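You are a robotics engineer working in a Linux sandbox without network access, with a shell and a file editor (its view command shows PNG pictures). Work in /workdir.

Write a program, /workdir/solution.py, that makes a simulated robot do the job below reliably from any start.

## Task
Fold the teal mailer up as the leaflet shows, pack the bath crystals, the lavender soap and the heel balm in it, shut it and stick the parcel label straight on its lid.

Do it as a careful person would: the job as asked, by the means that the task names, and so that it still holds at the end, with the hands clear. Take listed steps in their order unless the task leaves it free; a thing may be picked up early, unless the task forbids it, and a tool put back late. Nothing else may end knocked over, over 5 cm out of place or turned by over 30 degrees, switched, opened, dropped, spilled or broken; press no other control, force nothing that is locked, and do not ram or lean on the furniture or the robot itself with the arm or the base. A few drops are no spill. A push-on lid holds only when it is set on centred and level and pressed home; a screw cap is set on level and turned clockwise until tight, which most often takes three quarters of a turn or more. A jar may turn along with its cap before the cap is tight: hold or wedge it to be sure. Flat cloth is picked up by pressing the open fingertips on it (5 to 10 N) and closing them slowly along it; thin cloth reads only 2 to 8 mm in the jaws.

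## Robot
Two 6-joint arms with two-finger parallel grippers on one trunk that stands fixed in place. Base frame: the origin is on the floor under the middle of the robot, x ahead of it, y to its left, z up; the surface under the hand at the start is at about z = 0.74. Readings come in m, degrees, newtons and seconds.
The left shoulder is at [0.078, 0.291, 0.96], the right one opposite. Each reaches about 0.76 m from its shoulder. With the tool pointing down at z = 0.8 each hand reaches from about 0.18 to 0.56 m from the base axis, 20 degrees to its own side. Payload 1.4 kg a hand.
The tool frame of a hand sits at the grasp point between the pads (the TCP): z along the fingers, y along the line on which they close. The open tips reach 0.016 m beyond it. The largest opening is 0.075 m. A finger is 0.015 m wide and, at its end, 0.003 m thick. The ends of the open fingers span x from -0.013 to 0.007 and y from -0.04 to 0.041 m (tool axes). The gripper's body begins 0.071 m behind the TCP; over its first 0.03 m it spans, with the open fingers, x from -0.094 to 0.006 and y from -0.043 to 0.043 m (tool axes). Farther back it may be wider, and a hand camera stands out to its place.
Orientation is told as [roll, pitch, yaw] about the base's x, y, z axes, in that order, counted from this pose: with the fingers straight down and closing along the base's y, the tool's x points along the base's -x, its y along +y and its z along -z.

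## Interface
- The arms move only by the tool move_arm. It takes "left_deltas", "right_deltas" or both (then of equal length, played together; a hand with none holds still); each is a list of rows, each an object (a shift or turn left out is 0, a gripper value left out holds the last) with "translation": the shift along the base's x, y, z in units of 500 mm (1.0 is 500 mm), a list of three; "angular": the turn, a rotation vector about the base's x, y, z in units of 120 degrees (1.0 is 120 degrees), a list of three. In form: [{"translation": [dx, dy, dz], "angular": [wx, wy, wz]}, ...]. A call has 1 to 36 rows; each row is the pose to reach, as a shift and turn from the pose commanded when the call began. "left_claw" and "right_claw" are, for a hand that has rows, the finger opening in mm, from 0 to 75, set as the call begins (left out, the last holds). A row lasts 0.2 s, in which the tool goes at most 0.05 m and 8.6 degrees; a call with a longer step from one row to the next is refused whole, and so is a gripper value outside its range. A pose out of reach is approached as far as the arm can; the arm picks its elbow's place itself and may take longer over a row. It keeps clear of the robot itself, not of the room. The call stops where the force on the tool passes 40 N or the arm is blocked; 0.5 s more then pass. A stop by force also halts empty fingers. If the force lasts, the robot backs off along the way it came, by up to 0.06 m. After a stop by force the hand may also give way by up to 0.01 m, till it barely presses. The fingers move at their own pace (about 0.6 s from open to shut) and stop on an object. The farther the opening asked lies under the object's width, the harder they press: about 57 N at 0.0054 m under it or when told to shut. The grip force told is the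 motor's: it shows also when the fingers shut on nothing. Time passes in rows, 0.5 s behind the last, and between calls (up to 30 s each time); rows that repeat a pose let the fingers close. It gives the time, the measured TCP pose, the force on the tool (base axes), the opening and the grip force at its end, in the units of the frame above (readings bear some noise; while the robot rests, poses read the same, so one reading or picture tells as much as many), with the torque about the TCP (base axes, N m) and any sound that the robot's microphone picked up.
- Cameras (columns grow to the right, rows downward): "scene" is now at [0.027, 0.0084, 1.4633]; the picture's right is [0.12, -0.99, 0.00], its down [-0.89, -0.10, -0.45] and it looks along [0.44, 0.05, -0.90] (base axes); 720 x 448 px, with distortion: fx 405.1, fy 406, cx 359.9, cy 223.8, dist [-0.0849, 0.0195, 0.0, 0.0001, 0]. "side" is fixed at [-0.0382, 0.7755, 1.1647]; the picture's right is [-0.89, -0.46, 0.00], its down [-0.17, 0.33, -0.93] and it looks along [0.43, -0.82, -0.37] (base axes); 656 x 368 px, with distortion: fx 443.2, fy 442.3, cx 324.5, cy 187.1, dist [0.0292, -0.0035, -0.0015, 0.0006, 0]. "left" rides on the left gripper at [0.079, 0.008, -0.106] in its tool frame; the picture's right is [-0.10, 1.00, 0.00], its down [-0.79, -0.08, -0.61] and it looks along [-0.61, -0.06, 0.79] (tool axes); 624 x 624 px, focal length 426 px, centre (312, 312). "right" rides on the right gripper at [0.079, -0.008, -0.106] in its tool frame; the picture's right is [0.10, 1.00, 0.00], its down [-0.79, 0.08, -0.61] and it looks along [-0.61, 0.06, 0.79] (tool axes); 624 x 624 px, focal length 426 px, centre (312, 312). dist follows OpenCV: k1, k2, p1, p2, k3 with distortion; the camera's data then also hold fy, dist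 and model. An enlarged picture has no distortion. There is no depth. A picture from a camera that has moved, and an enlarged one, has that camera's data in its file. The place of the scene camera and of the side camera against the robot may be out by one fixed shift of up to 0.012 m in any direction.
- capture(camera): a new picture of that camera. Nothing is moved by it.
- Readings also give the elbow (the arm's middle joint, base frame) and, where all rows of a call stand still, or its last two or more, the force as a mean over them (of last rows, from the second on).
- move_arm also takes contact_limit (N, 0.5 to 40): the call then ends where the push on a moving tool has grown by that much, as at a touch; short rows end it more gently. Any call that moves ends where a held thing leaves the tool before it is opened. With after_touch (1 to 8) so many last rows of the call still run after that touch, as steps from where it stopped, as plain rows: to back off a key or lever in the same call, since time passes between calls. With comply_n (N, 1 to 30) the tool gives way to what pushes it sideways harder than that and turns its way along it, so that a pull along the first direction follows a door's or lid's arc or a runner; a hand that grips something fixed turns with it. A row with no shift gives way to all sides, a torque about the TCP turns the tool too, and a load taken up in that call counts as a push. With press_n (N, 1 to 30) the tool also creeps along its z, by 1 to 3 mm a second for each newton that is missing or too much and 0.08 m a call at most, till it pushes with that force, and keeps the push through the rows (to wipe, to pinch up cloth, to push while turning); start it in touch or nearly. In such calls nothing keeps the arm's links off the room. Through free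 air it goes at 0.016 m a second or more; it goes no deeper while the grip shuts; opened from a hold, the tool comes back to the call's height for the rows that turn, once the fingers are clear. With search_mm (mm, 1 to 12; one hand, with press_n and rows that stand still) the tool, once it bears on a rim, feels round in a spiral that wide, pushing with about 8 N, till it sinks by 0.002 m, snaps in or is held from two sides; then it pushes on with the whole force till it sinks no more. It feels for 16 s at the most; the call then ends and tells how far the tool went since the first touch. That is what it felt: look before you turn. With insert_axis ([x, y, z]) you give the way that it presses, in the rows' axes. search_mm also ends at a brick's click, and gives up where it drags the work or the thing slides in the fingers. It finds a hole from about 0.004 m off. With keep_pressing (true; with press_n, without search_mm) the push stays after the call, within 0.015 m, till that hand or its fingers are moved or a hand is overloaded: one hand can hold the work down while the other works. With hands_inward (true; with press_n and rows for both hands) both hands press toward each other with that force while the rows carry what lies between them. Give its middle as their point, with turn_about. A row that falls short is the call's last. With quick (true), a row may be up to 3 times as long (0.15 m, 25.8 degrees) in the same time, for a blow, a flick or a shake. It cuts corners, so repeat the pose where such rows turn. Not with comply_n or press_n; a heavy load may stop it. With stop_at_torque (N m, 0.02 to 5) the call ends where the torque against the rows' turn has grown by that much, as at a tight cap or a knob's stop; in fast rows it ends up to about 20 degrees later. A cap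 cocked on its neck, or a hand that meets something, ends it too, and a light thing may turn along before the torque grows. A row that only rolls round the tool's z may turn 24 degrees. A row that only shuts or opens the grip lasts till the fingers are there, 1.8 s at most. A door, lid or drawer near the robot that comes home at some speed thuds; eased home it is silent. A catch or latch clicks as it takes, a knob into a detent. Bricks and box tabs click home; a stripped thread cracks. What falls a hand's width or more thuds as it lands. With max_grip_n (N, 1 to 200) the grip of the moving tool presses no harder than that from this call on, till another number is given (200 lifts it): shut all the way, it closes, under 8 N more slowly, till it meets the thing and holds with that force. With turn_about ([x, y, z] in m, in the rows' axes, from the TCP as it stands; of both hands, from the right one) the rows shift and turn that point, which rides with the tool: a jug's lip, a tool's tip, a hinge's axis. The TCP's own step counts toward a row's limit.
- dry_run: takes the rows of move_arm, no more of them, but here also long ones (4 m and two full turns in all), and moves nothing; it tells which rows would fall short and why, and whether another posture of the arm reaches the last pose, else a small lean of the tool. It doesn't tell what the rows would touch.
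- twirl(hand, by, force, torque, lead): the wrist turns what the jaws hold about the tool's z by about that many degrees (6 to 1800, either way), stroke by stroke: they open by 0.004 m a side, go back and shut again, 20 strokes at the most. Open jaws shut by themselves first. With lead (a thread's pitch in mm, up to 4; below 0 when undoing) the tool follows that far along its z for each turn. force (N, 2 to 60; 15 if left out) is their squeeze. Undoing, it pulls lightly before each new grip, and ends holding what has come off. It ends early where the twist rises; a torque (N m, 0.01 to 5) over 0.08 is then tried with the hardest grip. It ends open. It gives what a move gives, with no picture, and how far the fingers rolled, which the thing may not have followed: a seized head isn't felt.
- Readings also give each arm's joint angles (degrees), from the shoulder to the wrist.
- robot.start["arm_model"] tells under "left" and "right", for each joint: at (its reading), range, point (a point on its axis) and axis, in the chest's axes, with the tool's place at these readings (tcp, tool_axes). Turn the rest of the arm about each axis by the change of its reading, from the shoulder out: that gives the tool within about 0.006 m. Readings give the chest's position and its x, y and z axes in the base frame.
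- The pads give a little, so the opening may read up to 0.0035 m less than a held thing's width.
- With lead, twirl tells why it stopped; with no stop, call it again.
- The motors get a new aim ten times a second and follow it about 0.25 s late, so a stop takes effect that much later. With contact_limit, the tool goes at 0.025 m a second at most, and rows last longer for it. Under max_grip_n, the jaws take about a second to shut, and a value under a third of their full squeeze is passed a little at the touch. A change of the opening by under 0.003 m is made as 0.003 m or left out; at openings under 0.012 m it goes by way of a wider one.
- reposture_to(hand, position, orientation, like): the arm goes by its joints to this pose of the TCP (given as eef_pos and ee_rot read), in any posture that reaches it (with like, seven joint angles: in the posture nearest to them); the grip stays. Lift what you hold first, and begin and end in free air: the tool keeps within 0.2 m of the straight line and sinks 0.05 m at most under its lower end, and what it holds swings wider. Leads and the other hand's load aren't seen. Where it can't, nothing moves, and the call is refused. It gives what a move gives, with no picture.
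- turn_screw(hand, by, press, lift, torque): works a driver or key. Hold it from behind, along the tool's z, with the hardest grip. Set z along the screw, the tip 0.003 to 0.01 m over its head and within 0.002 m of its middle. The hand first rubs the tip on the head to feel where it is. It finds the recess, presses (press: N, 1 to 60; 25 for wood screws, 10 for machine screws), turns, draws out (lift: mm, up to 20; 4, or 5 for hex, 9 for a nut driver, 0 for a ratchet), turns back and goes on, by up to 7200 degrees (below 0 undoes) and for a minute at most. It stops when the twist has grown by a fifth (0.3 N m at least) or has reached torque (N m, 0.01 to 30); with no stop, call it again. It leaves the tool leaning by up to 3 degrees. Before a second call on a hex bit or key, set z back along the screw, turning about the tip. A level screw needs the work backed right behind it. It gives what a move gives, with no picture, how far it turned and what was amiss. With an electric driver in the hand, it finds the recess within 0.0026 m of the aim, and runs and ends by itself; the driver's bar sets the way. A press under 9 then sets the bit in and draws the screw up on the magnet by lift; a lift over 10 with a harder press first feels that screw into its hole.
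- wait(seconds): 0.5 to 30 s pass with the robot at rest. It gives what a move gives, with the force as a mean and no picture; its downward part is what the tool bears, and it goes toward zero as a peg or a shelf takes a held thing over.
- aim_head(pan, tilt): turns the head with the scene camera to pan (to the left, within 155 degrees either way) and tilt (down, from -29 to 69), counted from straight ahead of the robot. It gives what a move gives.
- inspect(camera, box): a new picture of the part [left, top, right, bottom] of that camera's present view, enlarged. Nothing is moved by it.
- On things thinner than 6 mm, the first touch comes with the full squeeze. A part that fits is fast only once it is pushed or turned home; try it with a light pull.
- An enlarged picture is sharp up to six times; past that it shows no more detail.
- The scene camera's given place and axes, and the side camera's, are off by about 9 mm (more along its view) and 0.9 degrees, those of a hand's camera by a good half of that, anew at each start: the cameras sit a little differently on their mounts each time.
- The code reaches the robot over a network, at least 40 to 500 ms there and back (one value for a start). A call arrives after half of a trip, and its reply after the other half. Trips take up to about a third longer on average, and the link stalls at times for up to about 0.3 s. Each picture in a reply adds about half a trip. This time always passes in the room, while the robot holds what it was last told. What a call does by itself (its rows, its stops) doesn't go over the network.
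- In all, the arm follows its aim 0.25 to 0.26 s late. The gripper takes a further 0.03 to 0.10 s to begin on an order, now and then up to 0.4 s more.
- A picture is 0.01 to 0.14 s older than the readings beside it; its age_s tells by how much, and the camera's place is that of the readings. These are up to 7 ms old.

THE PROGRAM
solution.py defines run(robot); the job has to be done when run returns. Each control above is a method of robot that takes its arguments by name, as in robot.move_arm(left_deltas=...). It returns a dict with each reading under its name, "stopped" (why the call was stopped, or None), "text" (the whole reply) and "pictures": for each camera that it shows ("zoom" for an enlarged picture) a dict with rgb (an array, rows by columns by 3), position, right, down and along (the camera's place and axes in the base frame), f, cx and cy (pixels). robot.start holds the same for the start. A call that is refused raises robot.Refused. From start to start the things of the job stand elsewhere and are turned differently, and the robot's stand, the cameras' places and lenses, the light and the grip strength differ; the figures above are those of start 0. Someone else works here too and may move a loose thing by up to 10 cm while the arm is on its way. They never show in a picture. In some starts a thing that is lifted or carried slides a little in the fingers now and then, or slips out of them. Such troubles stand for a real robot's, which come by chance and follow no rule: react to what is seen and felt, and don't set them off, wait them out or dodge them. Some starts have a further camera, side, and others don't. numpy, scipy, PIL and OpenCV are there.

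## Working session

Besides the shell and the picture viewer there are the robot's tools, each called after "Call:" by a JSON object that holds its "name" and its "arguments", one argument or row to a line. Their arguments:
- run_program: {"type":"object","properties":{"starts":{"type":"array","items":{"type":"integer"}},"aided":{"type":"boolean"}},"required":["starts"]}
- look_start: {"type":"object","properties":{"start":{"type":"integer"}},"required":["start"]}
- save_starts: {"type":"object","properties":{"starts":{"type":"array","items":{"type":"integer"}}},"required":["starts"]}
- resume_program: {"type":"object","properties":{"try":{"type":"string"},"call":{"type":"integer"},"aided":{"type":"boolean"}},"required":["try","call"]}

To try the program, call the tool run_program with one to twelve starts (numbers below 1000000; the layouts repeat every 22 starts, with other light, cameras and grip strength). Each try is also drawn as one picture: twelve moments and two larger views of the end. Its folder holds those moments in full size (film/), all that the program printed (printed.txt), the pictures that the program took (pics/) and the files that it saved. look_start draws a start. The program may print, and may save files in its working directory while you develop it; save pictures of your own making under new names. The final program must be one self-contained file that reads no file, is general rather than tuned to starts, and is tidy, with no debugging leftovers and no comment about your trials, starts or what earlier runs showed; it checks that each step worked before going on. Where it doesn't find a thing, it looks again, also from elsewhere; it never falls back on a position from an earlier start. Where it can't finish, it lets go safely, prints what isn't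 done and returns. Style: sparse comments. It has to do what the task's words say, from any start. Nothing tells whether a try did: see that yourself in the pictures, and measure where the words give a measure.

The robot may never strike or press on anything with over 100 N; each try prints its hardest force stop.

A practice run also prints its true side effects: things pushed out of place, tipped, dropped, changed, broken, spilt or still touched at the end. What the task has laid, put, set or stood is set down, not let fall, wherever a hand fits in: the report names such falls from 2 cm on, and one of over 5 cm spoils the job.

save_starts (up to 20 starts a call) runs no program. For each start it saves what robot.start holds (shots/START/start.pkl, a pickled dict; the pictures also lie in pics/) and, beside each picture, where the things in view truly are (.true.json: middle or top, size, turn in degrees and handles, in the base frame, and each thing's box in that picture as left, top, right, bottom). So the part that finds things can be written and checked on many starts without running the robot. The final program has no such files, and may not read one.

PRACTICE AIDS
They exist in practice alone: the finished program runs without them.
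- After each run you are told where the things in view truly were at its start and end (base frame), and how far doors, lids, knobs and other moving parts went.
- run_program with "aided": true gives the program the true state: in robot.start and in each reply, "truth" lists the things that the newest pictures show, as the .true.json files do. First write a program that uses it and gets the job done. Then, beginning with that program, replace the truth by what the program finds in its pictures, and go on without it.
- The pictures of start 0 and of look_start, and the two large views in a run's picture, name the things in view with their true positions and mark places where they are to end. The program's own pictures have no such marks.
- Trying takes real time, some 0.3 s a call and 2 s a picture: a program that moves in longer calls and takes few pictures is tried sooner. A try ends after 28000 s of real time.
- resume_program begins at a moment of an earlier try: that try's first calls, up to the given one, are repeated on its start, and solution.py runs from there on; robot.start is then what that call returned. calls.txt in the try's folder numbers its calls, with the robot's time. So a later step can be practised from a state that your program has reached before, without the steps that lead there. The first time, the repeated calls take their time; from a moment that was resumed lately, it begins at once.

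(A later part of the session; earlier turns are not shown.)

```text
truly, parts that move: teal mailer right front ear turns from 90 (shut) to 0 (open) degrees: -0 at the start, -23 to 150.9 on the way, 89.5 at the end; teal mailer front wall turns from 90 (shut) to 0 (open) degrees: 0 at the start, 0 to 144.6 on the way, 89.4 at the end; teal mailer right wall top turns from 90 (shut) to 0 (open) degrees: 0 at the start, -0.1 to 98.8 on the way, 89.6 at the end; teal mailer right inner wall turns from 90 (shut) to 0 (open) degrees: 0 at the start, 0 to 105.4 on the way, 89.8 at the end; teal mailer left front ear turns from 90 (shut) to 0 (open) degrees: -0 at the start, -23 to 151.6 on the way, 89.5 at the end; teal mailer right outer wall turns from 90 (shut) to 0 (open) degrees: -0 at the start, -0.1 to 90.4 on the way, 89.6 at the end; teal mailer left outer wall turns from 90 (shut) to 0 (open) degrees: -0 at the start, -0.5 to 90.5 on the way, 89.6 at the end; teal mailer left wall top turns from 90 (shut) to 0 (open) degrees: 0 at the start, -0.3 to 90.4 on the way, 87.7 at the end
FAILED 610 Trouble('the wingL is not folded') (379,-14,-3.0)

start 15: the program ran to its end; ended at 1771 s after 843 calls; force stops 0; side effects: none; picture: runs/096_start15/film.png
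truly, at the start (base frame, m): teal mailer middle [0.393, 0.082, 0.741], turned -95.0 degrees; bath crystals middle [0.651, 0.321, 0.748], turned -24.0 degrees; teal mailer inside top [0.397, 0.082, 0.743], turned -95.0 degrees; lavender soap middle [0.468, 0.389, 0.748], turned -75.0 degrees; heel balm middle [0.445, -0.248, 0.748], turned -52.0 degrees; parcel label middle [0.605, -0.317, 0.815], turned -65.0 degrees; teal mailer right front ear middle [0.294, -0.031, 0.741], turned to -0.0 degrees (shut 90.0, open 0.0); teal mailer left wall top middle [0.407, 0.246, 0.741], turned to 0.0 degrees (shut 90.0, open 0.0); teal mailer left inner wall middle [0.41, 0.281, 0.741], turned to 0.0 degrees (shut 90.0, open 0.0); teal mailer left outer wall middle [0.404, 0.212, 0.741], turned to -0.0 degrees (shut 90.0, open 0.0); teal mailer left front ear middle [0.314, 0.21, 0.741], turned to -0.0 degrees (shut 90.0, open 0.0); teal mailer right wall top middle [0.379, -0.082, 0.741], turned to 0.0 degrees (shut 90.0, open 0.0); teal mailer right outer wall middle [0.382, -0.047, 0.741], turned to -0.0 degrees (shut 90.0, open 0.0); teal mailer right inner wall middle [0.376, -0.116, 0.741], turned to 0.0 degrees (shut 90.0, open 0.0); teal mailer left back ear middle [0.492, 0.195, 0.741], turned to 0.0 degrees (shut 90.0, open 0.0); teal mailer front wall middle [0.303, 0.09, 0.741], turned to 0.0 degrees (shut 90.0, open 0.0)
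truly, at the end (base frame, m): teal mailer middle [0.388, -0.007, 0.741], turned -86.0 degrees; bath crystals middle [0.386, 0.027, 0.751], turned 4.0 degrees; teal mailer inside top [0.392, -0.006, 0.743], turned -86.0 degrees; lavender soap middle [0.389, -0.04, 0.751], turned 4.0 degrees; heel balm middle [0.393, 0.024, 0.767], turned 5.0 degrees; parcel label middle [0.393, -0.024, 0.805], turned -86.0 degrees; teal mailer right wall top middle [0.394, -0.102, 0.805], turned to 89.3 degrees (shut 90.0, open 0.0); teal mailer right front ear middle [0.361, -0.104, 0.772], turned to 89.5 degrees (shut 90.0, open 0.0); teal mailer left wall top middle [0.381, 0.088, 0.805], turned to 86.7 degrees (shut 90.0, open 0.0); teal mailer right outer wall middle [0.394, -0.105, 0.773], turned to 89.6 degrees (shut 90.0, open 0.0); teal mailer left front ear middle [0.348, 0.086, 0.772], turned to 89.5 degrees (shut 90.0, open 0.0); teal mailer right inner wall middle [0.394, -0.098, 0.774], turned to 90.1 degrees (shut 90.0, open 0.0); teal mailer left outer wall middle [0.381, 0.092, 0.773], turned to 89.6 degrees (shut 90.0, open 0.0); teal mailer right lid wing middle [0.394, -0.092, 0.779], turned to 92.8 degrees (shut 90.0, open 0.0); teal mailer left inner wall middle [0.382, 0.085, 0.774], turned to 92.6 degrees (shut 90.0, open 0.0); teal mailer left lid wing middle [0.383, 0.081, 0.779], turned to 89.1 degrees (shut 90.0, open 0.0)
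truly, parts that move: teal mailer right front ear turns from 90 (shut) to 0 (open) degrees: -0 at the start, -21 to 151.7 on the way, 89.5 at the end; teal mailer left wall top turns from 90 (shut) to 0 (open) degrees: 0 at the start, 0 to 90.2 on the way, 86.7 at the end; teal mailer left inner wall turns from 90 (shut) to 0 (open) degrees: 0 at the start, 0 to 112.8 on the way, 92.6 at the end; teal mailer left outer wall turns from 90 (shut) to 0 (open) degrees: -0 at the start, -0.1 to 90.5 on the way, 89.6 at the end; teal mailer left front ear turns from 90 (shut) to 0 (open) degrees: -0 at the start, -21 to 151.5 on the way, 89.5 at the end; teal mailer right wall top turns from 90 (shut) to 0 (open) degrees: 0 at the start, -0.1 to 99.2 on the way, 89.3 at the end; teal mailer right outer wall turns from 90 (shut) to 0 (open) degrees: -0 at the start, -0.1 to 90.4 on the way, 89.6 at the end; teal mailer right inner wall turns from 90 (shut) to 0 (open) degrees: 0 at the start, 0 to 107.9 on the way, 90.1 at the end
DONE 843 t=1770 real 2046

start 16: the program ran to its end; ended at 2221 s after 1185 calls; force stops 0; side effects: none; picture: runs/096_start16/film.png
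truly, at the start (base frame, m): teal mailer middle [0.459, 0.049, 0.741], turned -107.0 degrees; bath crystals middle [0.663, 0.353, 0.748], turned 122.0 degrees; teal mailer inside top [0.462, 0.048, 0.743], turned -107.0 degrees; lavender soap middle [0.348, 0.304, 0.748], turned 152.0 degrees; heel balm middle [0.346, -0.333, 0.748], turned -159.0 degrees; parcel label middle [0.539, -0.324, 0.815], turned -81.0 degrees; teal mailer left front ear middle [0.408, 0.19, 0.741], turned to -0.0 degrees (shut 90.0, open 0.0); teal mailer right front ear middle [0.338, -0.042, 0.741], turned to -0.0 degrees (shut 90.0, open 0.0); teal mailer right inner wall middle [0.401, -0.142, 0.741], turned to 0.0 degrees (shut 90.0, open 0.0); teal mailer right wall top middle [0.411, -0.109, 0.741], turned to 0.0 degrees (shut 90.0, open 0.0); teal mailer right outer wall middle [0.421, -0.076, 0.741], turned to -0.0 degrees (shut 90.0, open 0.0); teal mailer front wall middle [0.372, 0.075, 0.741], turned to 0.0 degrees (shut 90.0, open 0.0); teal mailer left outer wall middle [0.496, 0.173, 0.741], turned to -0.0 degrees (shut 90.0, open 0.0); teal mailer left wall top middle [0.506, 0.207, 0.741], turned to 0.0 degrees (shut 90.0, open 0.0); teal mailer left inner wall middle [0.516, 0.24, 0.741], turned to 0.0 degrees (shut 90.0, open 0.0); teal mailer right back ear middle [0.509, -0.093, 0.741], turned to 0.0 degrees (shut 90.0, open 0.0)
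truly, at the end (base frame, m): teal mailer middle [0.389, 0.008, 0.741], turned -89.0 degrees; bath crystals middle [0.386, 0.042, 0.751], turned -179.0 degrees; teal mailer inside top [0.393, 0.008, 0.743], turned -89.0 degrees; lavender soap middle [0.39, -0.025, 0.751], turned -178.0 degrees; heel balm middle [0.394, 0.037, 0.767], turned -179.0 degrees; parcel label middle [0.391, -0.009, 0.804], turned -88.0 degrees; label feeder middle [0.572, -0.319, 0.777], turned -81.0 degrees; teal mailer right wall top middle [0.392, -0.087, 0.805], turned to 89.7 degrees (shut 90.0, open 0.0); teal mailer left wall top middle [0.387, 0.103, 0.805], turned to 86.8 degrees (shut 90.0, open 0.0); teal mailer right front ear middle [0.359, -0.088, 0.772], turned to 89.5 degrees (shut 90.0, open 0.0); teal mailer right outer wall middle [0.392, -0.09, 0.773], turned to 89.6 degrees (shut 90.0, open 0.0); teal mailer left front ear middle [0.354, 0.102, 0.772], turned to 89.5 degrees (shut 90.0, open 0.0); teal mailer right inner wall middle [0.392, -0.083, 0.774], turned to 89.7 degrees (shut 90.0, open 0.0); teal mailer left outer wall middle [0.387, 0.107, 0.773], turned to 89.6 degrees (shut 90.0, open 0.0); teal mailer right lid wing middle [0.392, -0.078, 0.779], turned to 90.9 degrees (shut 90.0, open 0.0); teal mailer left inner wall middle [0.387, 0.1, 0.774], turned to 92.6 degrees (shut 90.0, open 0.0)
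truly, parts that move: teal mailer left front ear turns from 90 (shut) to 0 (open) degrees: -0 at the start, -26.5 to 151 on the way, 89.5 at the end; teal mailer right front ear turns from 90 (shut) to 0 (open) degrees: -0 at the start, -26.5 to 151.1 on the way, 89.5 at the end; teal mailer right inner wall turns from 90 (shut) to 0 (open) degrees: 0 at the start, 0 to 110.6 on the way, 89.7 at the end; teal mailer right wall top turns from 90 (shut) to 0 (open) degrees: 0 at the start, -0.1 to 99.1 on the way, 89.7 at the end; teal mailer right outer wall turns from 90 (shut) to 0 (open) degrees: -0 at the start, -0.1 to 90.4 on the way, 89.6 at the end; teal mailer front wall turns from 90 (shut) to 0 (open) degrees: 0 at the start, 0 to 145.9 on the way, 89.4 at the end; teal mailer left outer wall turns from 90 (shut) to 0 (open) degrees: -0 at the start, -0.1 to 93.3 on the way, 89.6 at the end; teal mailer left wall top turns from 90 (shut) to 0 (open) degrees: 0 at the start, 0 to 90.1 on the way, 86.8 at the end
DONE 1185 t=2220 real 2784

start 17: the program ran to its end; ended at 1311 s after 582 calls; force stops 0; side effects: none; picture: runs/096_start17/film.png
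truly, at the start (base frame, m): teal mailer middle [0.373, 0.115, 0.741], turned -100.0 degrees; bath crystals middle [0.596, 0.306, 0.748], turned 131.0 degrees; teal mailer inside top [0.377, 0.115, 0.743], turned -100.0 degrees; lavender soap middle [0.46, 0.4, 0.748], turned 144.0 degrees; heel balm middle [0.4, -0.212, 0.748], turned 107.0 degrees; parcel label middle [0.563, -0.302, 0.815], turned -52.0 degrees; teal mailer right front ear middle [0.264, 0.012, 0.741], turned to -0.0 degrees (shut 90.0, open 0.0); teal mailer right inner wall middle [0.338, -0.081, 0.741], turned to 0.0 degrees (shut 90.0, open 0.0); teal mailer right wall top middle [0.344, -0.047, 0.741], turned to 0.0 degrees (shut 90.0, open 0.0); teal mailer right outer wall middle [0.35, -0.013, 0.741], turned to -0.0 degrees (shut 90.0, open 0.0); teal mailer left front ear middle [0.306, 0.25, 0.741], turned to -0.0 degrees (shut 90.0, open 0.0); teal mailer left outer wall middle [0.395, 0.243, 0.741], turned to -0.0 degrees (shut 90.0, open 0.0); teal mailer left wall top middle [0.401, 0.278, 0.741], turned to 0.0 degrees (shut 90.0, open 0.0); teal mailer left inner wall middle [0.407, 0.312, 0.741], turned to 0.0 degrees (shut 90.0, open 0.0); teal mailer front wall middle [0.284, 0.131, 0.741], turned to 0.0 degrees (shut 90.0, open 0.0); teal mailer right back ear middle [0.439, -0.019, 0.741], turned to 0.0 degrees (shut 90.0, open 0.0)
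truly, at the end (base frame, m): teal mailer middle [0.383, -0.02, 0.741], turned -93.0 degrees; bath crystals middle [0.382, 0.015, 0.751], turned 176.0 degrees; teal mailer inside top [0.387, -0.02, 0.743], turned -93.0 degrees; lavender soap middle [0.376, -0.051, 0.751], turned 176.0 degrees; heel balm middle [0.388, 0.01, 0.767], turned 176.0 degrees; parcel label middle [0.563, -0.302, 0.815], turned -52.0 degrees; teal mailer right lid wing middle [0.436, -0.133, 0.863], turned to 1.0 degrees (shut 90.0, open 0.0); teal mailer left lid wing middle [0.448, 0.087, 0.863], turned to 0.6 degrees (shut 90.0, open 0.0); teal mailer right wall top middle [0.378, -0.115, 0.805], turned to 89.5 degrees (shut 90.0, open 0.0); teal mailer left wall top middle [0.388, 0.075, 0.805], turned to 86.8 degrees (shut 90.0, open 0.0); teal mailer right front ear middle [0.345, -0.113, 0.772], turned to 89.5 degrees (shut 90.0, open 0.0); teal mailer left front ear middle [0.355, 0.077, 0.772], turned to 89.5 degrees (shut 90.0, open 0.0); teal mailer right outer wall middle [0.377, -0.118, 0.773], turned to 89.6 degrees (shut 90.0, open 0.0); teal mailer left outer wall middle [0.388, 0.079, 0.773], turned to 89.6 degrees (shut 90.0, open 0.0); teal mailer right inner wall middle [0.378, -0.111, 0.774], turned to 89.8 degrees (shut 90.0, open 0.0); teal mailer left inner wall middle [0.387, 0.072, 0.774], turned to 92.5 degrees (shut 90.0, open 0.0)
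truly, parts that move: teal mailer right front ear turns from 90 (shut) to 0 (open) degrees: -0 at the start, -16.9 to 150.7 on the way, 89.5 at the end; teal mailer right inner wall turns from 90 (shut) to 0 (open) degrees: 0 at the start, 0 to 109.1 on the way, 89.8 at the end; teal mailer right wall top turns from 90 (shut) to 0 (open) degrees: 0 at the start, -0.1 to 99.1 on the way, 89.5 at the end; teal mailer right outer wall turns from 90 (shut) to 0 (open) degrees: -0 at the start, -0.1 to 90.4 on the way, 89.6 at the end; teal mailer left front ear turns from 90 (shut) to 0 (open) degrees: -0 at the start, -16.9 to 152 on the way, 89.5 at the end; teal mailer left outer wall turns from 90 (shut) to 0 (open) degrees: -0 at the start, -0.1 to 90.5 on the way, 89.6 at the end; teal mailer left wall top turns from 90 (shut) to 0 (open) degrees: 0 at the start, 0 to 90.2 on the way, 86.8 at the end; teal mailer left inner wall turns from 90 (shut) to 0 (open) degrees: 0 at the start, 0 to 116.8 on the way, 92.5 at the end
FAILED 582 Trouble('the wingL is not folded') (383,-20,-3.0)

start 18: the program ran to its end; ended at 523 s after 254 calls; force stops 0; side effects: none; picture: runs/096_start18/film.png
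truly, at the start (base frame, m): teal mailer middle [0.428, 0.13, 0.741], turned -83.0 degrees; bath crystals middle [0.658, 0.394, 0.748], turned 46.0 degrees; teal mailer inside top [0.432, 0.13, 0.743], turned -83.0 degrees; lavender soap middle [0.404, 0.451, 0.748], turned -23.0 degrees; heel balm middle [0.339, -0.203, 0.748], turned 144.0 degrees; parcel label middle [0.581, -0.113, 0.815], turned -109.0 degrees; teal mailer right front ear middle [0.354, -0.001, 0.741], turned to -0.0 degrees (shut 90.0, open 0.0); teal mailer right wall top middle [0.448, -0.034, 0.741], turned to 0.0 degrees (shut 90.0, open 0.0); teal mailer right inner wall middle [0.452, -0.068, 0.741], turned to 0.0 degrees (shut 90.0, open 0.0); teal mailer right outer wall middle [0.443, 0.001, 0.741], turned to -0.0 degrees (shut 90.0, open 0.0); teal mailer left front ear middle [0.325, 0.24, 0.741], turned to -0.0 degrees (shut 90.0, open 0.0); teal mailer front wall middle [0.339, 0.119, 0.741], turned to 0.0 degrees (shut 90.0, open 0.0); teal mailer left outer wall middle [0.413, 0.259, 0.741], turned to -0.0 degrees (shut 90.0, open 0.0); teal mailer left wall top middle [0.409, 0.293, 0.741], turned to 0.0 degrees (shut 90.0, open 0.0); teal mailer left inner wall middle [0.405, 0.327, 0.741], turned to 0.0 degrees (shut 90.0, open 0.0); teal mailer left back ear middle [0.503, 0.261, 0.741], turned to 0.0 degrees (shut 90.0, open 0.0)
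truly, at the end (base frame, m): teal mailer middle [0.391, 0.148, 0.742], turned -91.0 degrees; bath crystals middle [0.658, 0.394, 0.748], turned 46.0 degrees; teal mailer inside top [0.395, 0.148, 0.743], turned -91.0 degrees; lavender soap middle [0.521, 0.413, 0.748], turned 13.0 degrees; heel balm middle [0.423, -0.386, 0.748], turned 166.0 degrees; parcel label middle [0.581, -0.113, 0.815], turned -109.0 degrees; teal mailer left inner wall middle [0.393, 0.347, 0.742], turned to 0.0 degrees (shut 90.0, open 0.0); teal mailer left front ear middle [0.304, 0.27, 0.747], turned to -0.0 degrees (shut 90.0, open 0.0); teal mailer left wall top middle [0.393, 0.313, 0.742], turned to 0.0 degrees (shut 90.0, open 0.0); teal mailer left outer wall middle [0.392, 0.278, 0.742], turned to 0.0 degrees (shut 90.0, open 0.0); teal mailer left back ear middle [0.481, 0.268, 0.742], turned to 0.1 degrees (shut 90.0, open 0.0); teal mailer front wall middle [0.301, 0.149, 0.748], turned to 11.2 degrees (shut 90.0, open 0.0); teal mailer left lid wing middle [0.572, 0.256, 0.742], turned to 0.0 degrees (shut 90.0, open 0.0); teal mailer back wall middle [0.481, 0.147, 0.742], turned to -0.0 degrees (shut 90.0, open 0.0); teal mailer right inner wall middle [0.388, -0.051, 0.742], turned to 0.0 degrees (shut 90.0, open 0.0)
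truly, parts that move: teal mailer right front ear turns from 90 (shut) to 0 (open) degrees: -0 at the start, -0 to -0 on the way, 0 at the end; teal mailer right wall top turns from 90 (shut) to 0 (open) degrees: 0 at the start, 0 to 0.1 on the way, 0.1 at the end; teal mailer right inner wall turns from 90 (shut) to 0 (open) degrees: 0 at the start, 0 to 0 on the way, 0 at the end; teal mailer right outer wall turns from 90 (shut) to 0 (open) degrees: -0 at the start, -0 to 0.6 on the way, 0 at the end; teal mailer left front ear turns from 90 (shut) to 0 (open) degrees: -0 at the start, -0 to -0 on the way, -0 at the end; teal mailer front wall turns from 90 (shut) to 0 (open) degrees: 0 at the start, 0 to 36.8 on the way, 11.2 at the end; teal mailer left outer wall turns from 90 (shut) to 0 (open) degrees: -0 at the start, -0 to 0.1 on the way, 0 at the end; teal mailer left wall top turns from 90 (shut) to 0 (open) degrees: 0 at the start, 0 to 0 on the way, 0 at the end
FAILED 254 Trouble('the front does not stand') (391,148,-1.0) front=11

start 20: the program ran to its end; ended at 99 s after 54 calls; force stops 0; side effects: none; picture: runs/096_start20/film.png
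truly, at the start (base frame, m): teal mailer middle [0.412, 0.071, 0.741], turned -123.0 degrees; bath crystals middle [0.606, 0.345, 0.748], turned 164.0 degrees; teal mailer inside top [0.415, 0.069, 0.743], turned -123.0 degrees; lavender soap middle [0.678, 0.17, 0.748], turned -97.0 degrees; heel balm middle [0.373, -0.465, 0.748], turned 151.0 degrees; parcel label middle [0.547, -0.294, 0.815], turned -100.0 degrees; teal mailer front wall middle [0.336, 0.121, 0.741], turned to 0.0 degrees (shut 90.0, open 0.0); teal mailer left front ear middle [0.404, 0.222, 0.741], turned to -0.0 degrees (shut 90.0, open 0.0); teal mailer right inner wall middle [0.302, -0.095, 0.741], turned to 0.0 degrees (shut 90.0, open 0.0); teal mailer right wall top middle [0.321, -0.066, 0.741], turned to 0.0 degrees (shut 90.0, open 0.0); teal mailer left outer wall middle [0.483, 0.18, 0.741], turned to -0.0 degrees (shut 90.0, open 0.0); teal mailer right outer wall middle [0.34, -0.037, 0.741], turned to -0.0 degrees (shut 90.0, open 0.0); teal mailer left wall top middle [0.502, 0.209, 0.741], turned to 0.0 degrees (shut 90.0, open 0.0); teal mailer right back ear middle [0.42, -0.079, 0.741], turned to 0.0 degrees (shut 90.0, open 0.0); teal mailer right front ear middle [0.271, 0.019, 0.741], turned to -0.0 degrees (shut 90.0, open 0.0); teal mailer left inner wall middle [0.521, 0.238, 0.741], turned to 0.0 degrees (shut 90.0, open 0.0)
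truly, at the end (base frame, m): teal mailer middle [0.412, 0.071, 0.741], turned -123.0 degrees; bath crystals middle [0.606, 0.345, 0.748], turned 164.0 degrees; teal mailer inside top [0.415, 0.069, 0.743], turned -123.0 degrees; lavender soap middle [0.678, 0.17, 0.748], turned -97.0 degrees; heel balm middle [0.373, -0.465, 0.748], turned 151.0 degrees; parcel label middle [0.547, -0.294, 0.815], turned -100.0 degrees; teal mailer left front ear middle [0.404, 0.222, 0.741], turned to -0.0 degrees (shut 90.0, open 0.0); label feeder middle [0.58, -0.299, 0.777], turned -100.0 degrees; teal mailer front wall middle [0.336, 0.121, 0.741], turned to 0.0 degrees (shut 90.0, open 0.0); teal mailer left inner wall middle [0.521, 0.238, 0.741], turned to 0.0 degrees (shut 90.0, open 0.0); teal mailer left wall top middle [0.502, 0.209, 0.741], turned to 0.0 degrees (shut 90.0, open 0.0); teal mailer right inner wall middle [0.302, -0.095, 0.741], turned to 0.0 degrees (shut 90.0, open 0.0); teal mailer left outer wall middle [0.483, 0.18, 0.741], turned to -0.0 degrees (shut 90.0, open 0.0); teal mailer right wall top middle [0.321, -0.066, 0.741], turned to 0.0 degrees (shut 90.0, open 0.0); teal mailer right back ear middle [0.42, -0.079, 0.741], turned to 0.0 degrees (shut 90.0, open 0.0); teal mailer right lid wing middle [0.501, -0.12, 0.741], turned to 0.0 degrees (shut 90.0, open 0.0)
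truly, parts that move: teal mailer front wall turns from 90 (shut) to 0 (open) degrees: 0 at the start, 0 to 0 on the way, 0 at the end; teal mailer left front ear turns from 90 (shut) to 0 (open) degrees: -0 at the start, -0 to -0 on the way, -0 at the end; teal mailer right inner wall turns from 90 (shut) to 0 (open) degrees: 0 at the start, 0 to 0 on the way, 0 at the end; teal mailer right wall top turns from 90 (shut) to 0 (open) degrees: 0 at the start, 0 to 0 on the way, 0 at the end; teal mailer left outer wall turns from 90 (shut) to 0 (open) degrees: -0 at the start, -0 to -0 on the way, -0 at the end; teal mailer right outer wall turns from 90 (shut) to 0 (open) degrees: -0 at the start, -0 to -0 on the way, -0 at the end; teal mailer left wall top turns from 90 (shut) to 0 (open) degrees: 0 at the start, 0 to 0 on the way, 0 at the end; teal mailer right back ear turns from 90 (shut) to 0 (open) degrees: 0 at the start, 0 to 0 on the way, 0 at the end
FAILED 54 Trouble('a carton lies in the way') (412,71,-33.0) lid=-90

start 21: the program ran to its end; ended at 1786 s after 805 calls; force stops 1, the hardest at 41 N; side effects: none; picture: runs/096_start21/film.png
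truly, at the start (base frame, m): teal mailer middle [0.451, 0.093, 0.741], turned -83.0 degrees; bath crystals middle [0.58, 0.342, 0.748], turned -99.0 degrees; teal mailer inside top [0.455, 0.093, 0.743], turned -83.0 degrees; lavender soap middle [0.405, 0.404, 0.748], turned -126.0 degrees; heel balm middle [0.532, -0.215, 0.748], turned 133.0 degrees; parcel label middle [0.643, -0.226, 0.815], turned -64.0 degrees; teal mailer left front ear middle [0.348, 0.203, 0.741], turned to -0.0 degrees (shut 90.0, open 0.0); teal mailer left wall top middle [0.431, 0.257, 0.741], turned to 0.0 degrees (shut 90.0, open 0.0); teal mailer left inner wall middle [0.427, 0.291, 0.741], turned to 0.0 degrees (shut 90.0, open 0.0); teal mailer left outer wall middle [0.435, 0.222, 0.741], turned to -0.0 degrees (shut 90.0, open 0.0); teal mailer front wall middle [0.361, 0.082, 0.741], turned to 0.0 degrees (shut 90.0, open 0.0); teal mailer left back ear middle [0.525, 0.224, 0.741], turned to 0.0 degrees (shut 90.0, open 0.0); teal mailer back wall middle [0.541, 0.104, 0.741], turned to -0.0 degrees (shut 90.0, open 0.0); teal mailer right front ear middle [0.377, -0.038, 0.741], turned to -0.0 degrees (shut 90.0, open 0.0); teal mailer left lid wing middle [0.616, 0.224, 0.741], turned to 0.0 degrees (shut 90.0, open 0.0); teal mailer right outer wall middle [0.466, -0.036, 0.741], turned to -0.0 degrees (shut 90.0, open 0.0)
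truly, at the end (base frame, m): teal mailer middle [0.399, -0.003, 0.741], turned -88.0 degrees; bath crystals middle [0.399, 0.033, 0.751], turned -178.0 degrees; teal mailer inside top [0.403, -0.003, 0.743], turned -88.0 degrees; lavender soap middle [0.4, -0.037, 0.751], turned -179.0 degrees; heel balm middle [0.402, 0.028, 0.767], turned -178.0 degrees; parcel label middle [0.405, -0.019, 0.805], turned -88.0 degrees; teal mailer right wall top middle [0.402, -0.099, 0.805], turned to 89.8 degrees (shut 90.0, open 0.0); teal mailer right front ear middle [0.369, -0.099, 0.772], turned to 89.5 degrees (shut 90.0, open 0.0); teal mailer right outer wall middle [0.402, -0.102, 0.773], turned to 89.6 degrees (shut 90.0, open 0.0); teal mailer left wall top middle [0.397, 0.092, 0.805], turned to 85.1 degrees (shut 90.0, open 0.0); teal mailer right inner wall middle [0.401, -0.095, 0.774], turned to 89.5 degrees (shut 90.0, open 0.0); teal mailer right lid wing middle [0.402, -0.089, 0.779], turned to 93.2 degrees (shut 90.0, open 0.0); teal mailer left front ear middle [0.364, 0.091, 0.772], turned to 89.5 degrees (shut 90.0, open 0.0); teal mailer left outer wall middle [0.396, 0.095, 0.773], turned to 89.6 degrees (shut 90.0, open 0.0); teal mailer right back ear middle [0.434, -0.098, 0.771], turned to 89.5 degrees (shut 90.0, open 0.0); teal mailer left inner wall middle [0.397, 0.088, 0.774], turned to 94.2 degrees (shut 90.0, open 0.0)
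truly, parts that move: teal mailer left front ear turns from 90 (shut) to 0 (open) degrees: -0 at the start, -22.7 to 151.6 on the way, 89.5 at the end; teal mailer left wall top turns from 90 (shut) to 0 (open) degrees: 0 at the start, 0 to 88.8 on the way, 85.1 at the end; teal mailer left inner wall turns from 90 (shut) to 0 (open) degrees: 0 at the start, 0 to 111.7 on the way, 94.2 at the end; teal mailer left outer wall turns from 90 (shut) to 0 (open) degrees: -0 at the start, -0.1 to 90.5 on the way, 89.6 at the end; teal mailer front wall turns from 90 (shut) to 0 (open) degrees: 0 at the start, 0 to 144.5 on the way, 89.4 at the end; teal mailer left back ear turns from 90 (shut) to 0 (open) degrees: 0 at the start, 0 to 158.1 on the way, 89.5 at the end; teal mailer back wall turns from 90 (shut) to 0 (open) degrees: -0 at the start, -0 to 91.2 on the way, 90.8 at the end; teal mailer right front ear turns from 90 (shut) to 0 (open) degrees: -0 at the start, -22.7 to 151.6 on the way, 89.5 at the end
DONE 805 t=1784 real 2102
```

```bash
cd /workdir; for s in 9 10 14 17; do echo == $s; awk '/CK pack/{f=1} f{print}' runs/096_start$s/log.txt | grep -v "^   T\|^  " | cut -c1-150 | head -7; done; echo; grep -h WATCH runs/096_start{4,9,12}/log.txt | head -20 | cut -c1-120; echo == 18; grep -v "^  " runs/096_start18/log.txt | cut -c1-170 | tail -14; echo == 20; grep -v "^  " runs/096_start20/log.txt | cut -c1-170 | head -6
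```

```text
== 9
CK pack 603 | est (393,1,-0.4)  | true (386,-14,-2.0) 
603 angle wingL 1.398 true 0.6 @(393,1,-0)
603 TROUBLE the right hand cannot reach [ 0.27 -0.42  0.99] (386,-14,-2.0) 
603 angle wingL 1.460 true 0.6 @(393,1,-1)
603 TROUBLE the right hand cannot reach [ 0.27 -0.42  0.99] (386,-14,-2.0) 
603 angle wingL 1.463 true 0.6 @(393,1,-1)
603 TROUBLE the right hand cannot reach [ 0.27 -0.42  0.99] (386,-14,-2.0) 
== 10
CK pack 682 | est (389,1,0.1) lid=-7 | true (393,7,1.0) lid=-7 topL=86 wingL=6
682 angle wingL 6.047 true 5.7 @(389,1,-0)
684 TROUBLE the right hand cannot reach [ 0.471 -0.084  0.987] (393,7,1.0) lid=-7 wingL=6
687 angle wingL 6.289 true 5.7 @(389,1,-0)
689 TROUBLE the right hand cannot reach [ 0.471 -0.084  0.987] (393,7,1.0) lid=-7 wingL=6
692 angle wingL 6.459 true 5.7 @(389,1,-0)
694 TROUBLE the right hand cannot reach [ 0.471 -0.084  0.987] (393,7,1.0) lid=-7 wingL=6
== 14
CK pack 610 | est (391,0,-0.5)  | true (379,-14,-3.0) 
610 angle wingL -0.331 true 0.5 @(391,0,-0)
610 TROUBLE the right hand cannot reach [ 0.27 -0.42  0.99] (379,-14,-3.0) 
610 angle wingL -0.350 true 0.5 @(391,0,-0)
610 TROUBLE the right hand cannot reach [ 0.27 -0.42  0.99] (379,-14,-3.0) 
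610 angle wingL -0.354 true 0.5 @(391,0,-0)
610 TROUBLE the right hand cannot reach [ 0.27 -0.42  0.99] (379,-14,-3.0) 
== 17
CK pack 582 | est (392,-1,-0.4)  | true (383,-20,-3.0) 
582 angle wingL 0.866 true 0.6 @(392,-1,-0)
582 TROUBLE the right hand cannot reach [ 0.27 -0.42  0.99] (383,-20,-3.0) 
582 angle wingL 0.908 true 0.6 @(392,-1,-0)
582 TROUBLE the right hand cannot reach [ 0.27 -0.42  0.99] (383,-20,-3.0) 
582 angle wingL 0.910 true 0.6 @(392,-1,-0)
582 TROUBLE the right hand cannot reach [ 0.27 -0.42  0.99] (383,-20,-3.0) 

255 WATCH front 87 until work pry hover swing free play play
346 WATCH front 84 bring settle_at until slide follow push play
347 WATCH front 82 bring settle_at until slide follow push play
512 WATCH front 89 fold observe clear rise line free play play
209 WATCH front 86 until work pry hover swing free play play
275 WATCH front 84 there observe clear park swing free play play
509 WATCH front 89 fold observe clear rise line free play play
274 WATCH front 88 until work pry hover swing free play play
369 WATCH front 84 bring settle_at until slide follow push play
555 WATCH front 89 fold observe clear rise line free play play
== 18
CK room 93 | est (426,129,7.1)  | true (428,130,7.0) 
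137 angle front -1.895 true 0.0 @(391,149,1)
151 pry front 1 4 
154 angle front 12.031 true 11.2 @(393,147,0)
160 TROUBLE the left hand cannot reach [0.275 0.201 0.758] (395,148,0.0) front=11
165 angle front 11.556 true 11.2 @(392,146,0)
199 TROUBLE the left hand cannot reach [0.273 0.203 0.758] (393,149,0.0) front=11
204 angle front 11.583 true 11.2 @(390,148,-0)
224 TROUBLE the left hand cannot reach [0.273 0.203 0.758] (393,149,-1.0) front=11
229 angle front 11.481 true 11.2 @(390,147,-0)
249 TROUBLE the left hand cannot reach [0.272 0.203 0.758] (392,149,-1.0) front=11
254 angle front 10.234 true 11.2 @(389,147,-0)
FAILED 254 Trouble('the front does not stand') (391,148,-1.0) front=11

== 20
50 observe (412,65,-34.6)  0.971 1.252 TRUE (412,71,-33.0) lid=-90 
CK cal 50 | est (412,65,-34.6)  | true (412,71,-33.0) lid=-90
51 places 0.270 [0.38 0.02 0.  ] [0.37 0.02 0.  ] [0.39 0.   0.  ] 
54 TROUBLE there is no room to draw a carton nearer (412,71,-33.0) lid=-90
54 TROUBLE there is no room to draw a carton nearer (412,71,-33.0) lid=-90
54 TROUBLE there is no room to draw a carton nearer (412,71,-33.0) lid=-90
```

```bash
cd /workdir; ls; cat build.sh; wc -l src/*.py
```

```text
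__pycache__
build.sh
dev
geo.py
pics
runs
shots
solution.py
src
start0
summ.py
#!/bin/bash
# build.sh            -> final program ; build.sh exp.py -> dev program
cd /workdir
if [ -n "$1" ]; then cat src/[1-8]*.py dev/devrun.py "$1" > solution.py; else cat src/[1-9]*.py > solution.py; fi
python -m py_compile solution.py
   68 src/10_base.py
   85 src/20_blank.py
  175 src/30_vision.py
  118 src/35_things.py
  277 src/40_arm.py
  230 src/50_cell.py
  296 src/60_fold.py
  170 src/70_shut.py
  224 src/75_pack.py
   84 src/80_label.py
   17 src/90_run.py
 1744 total
```

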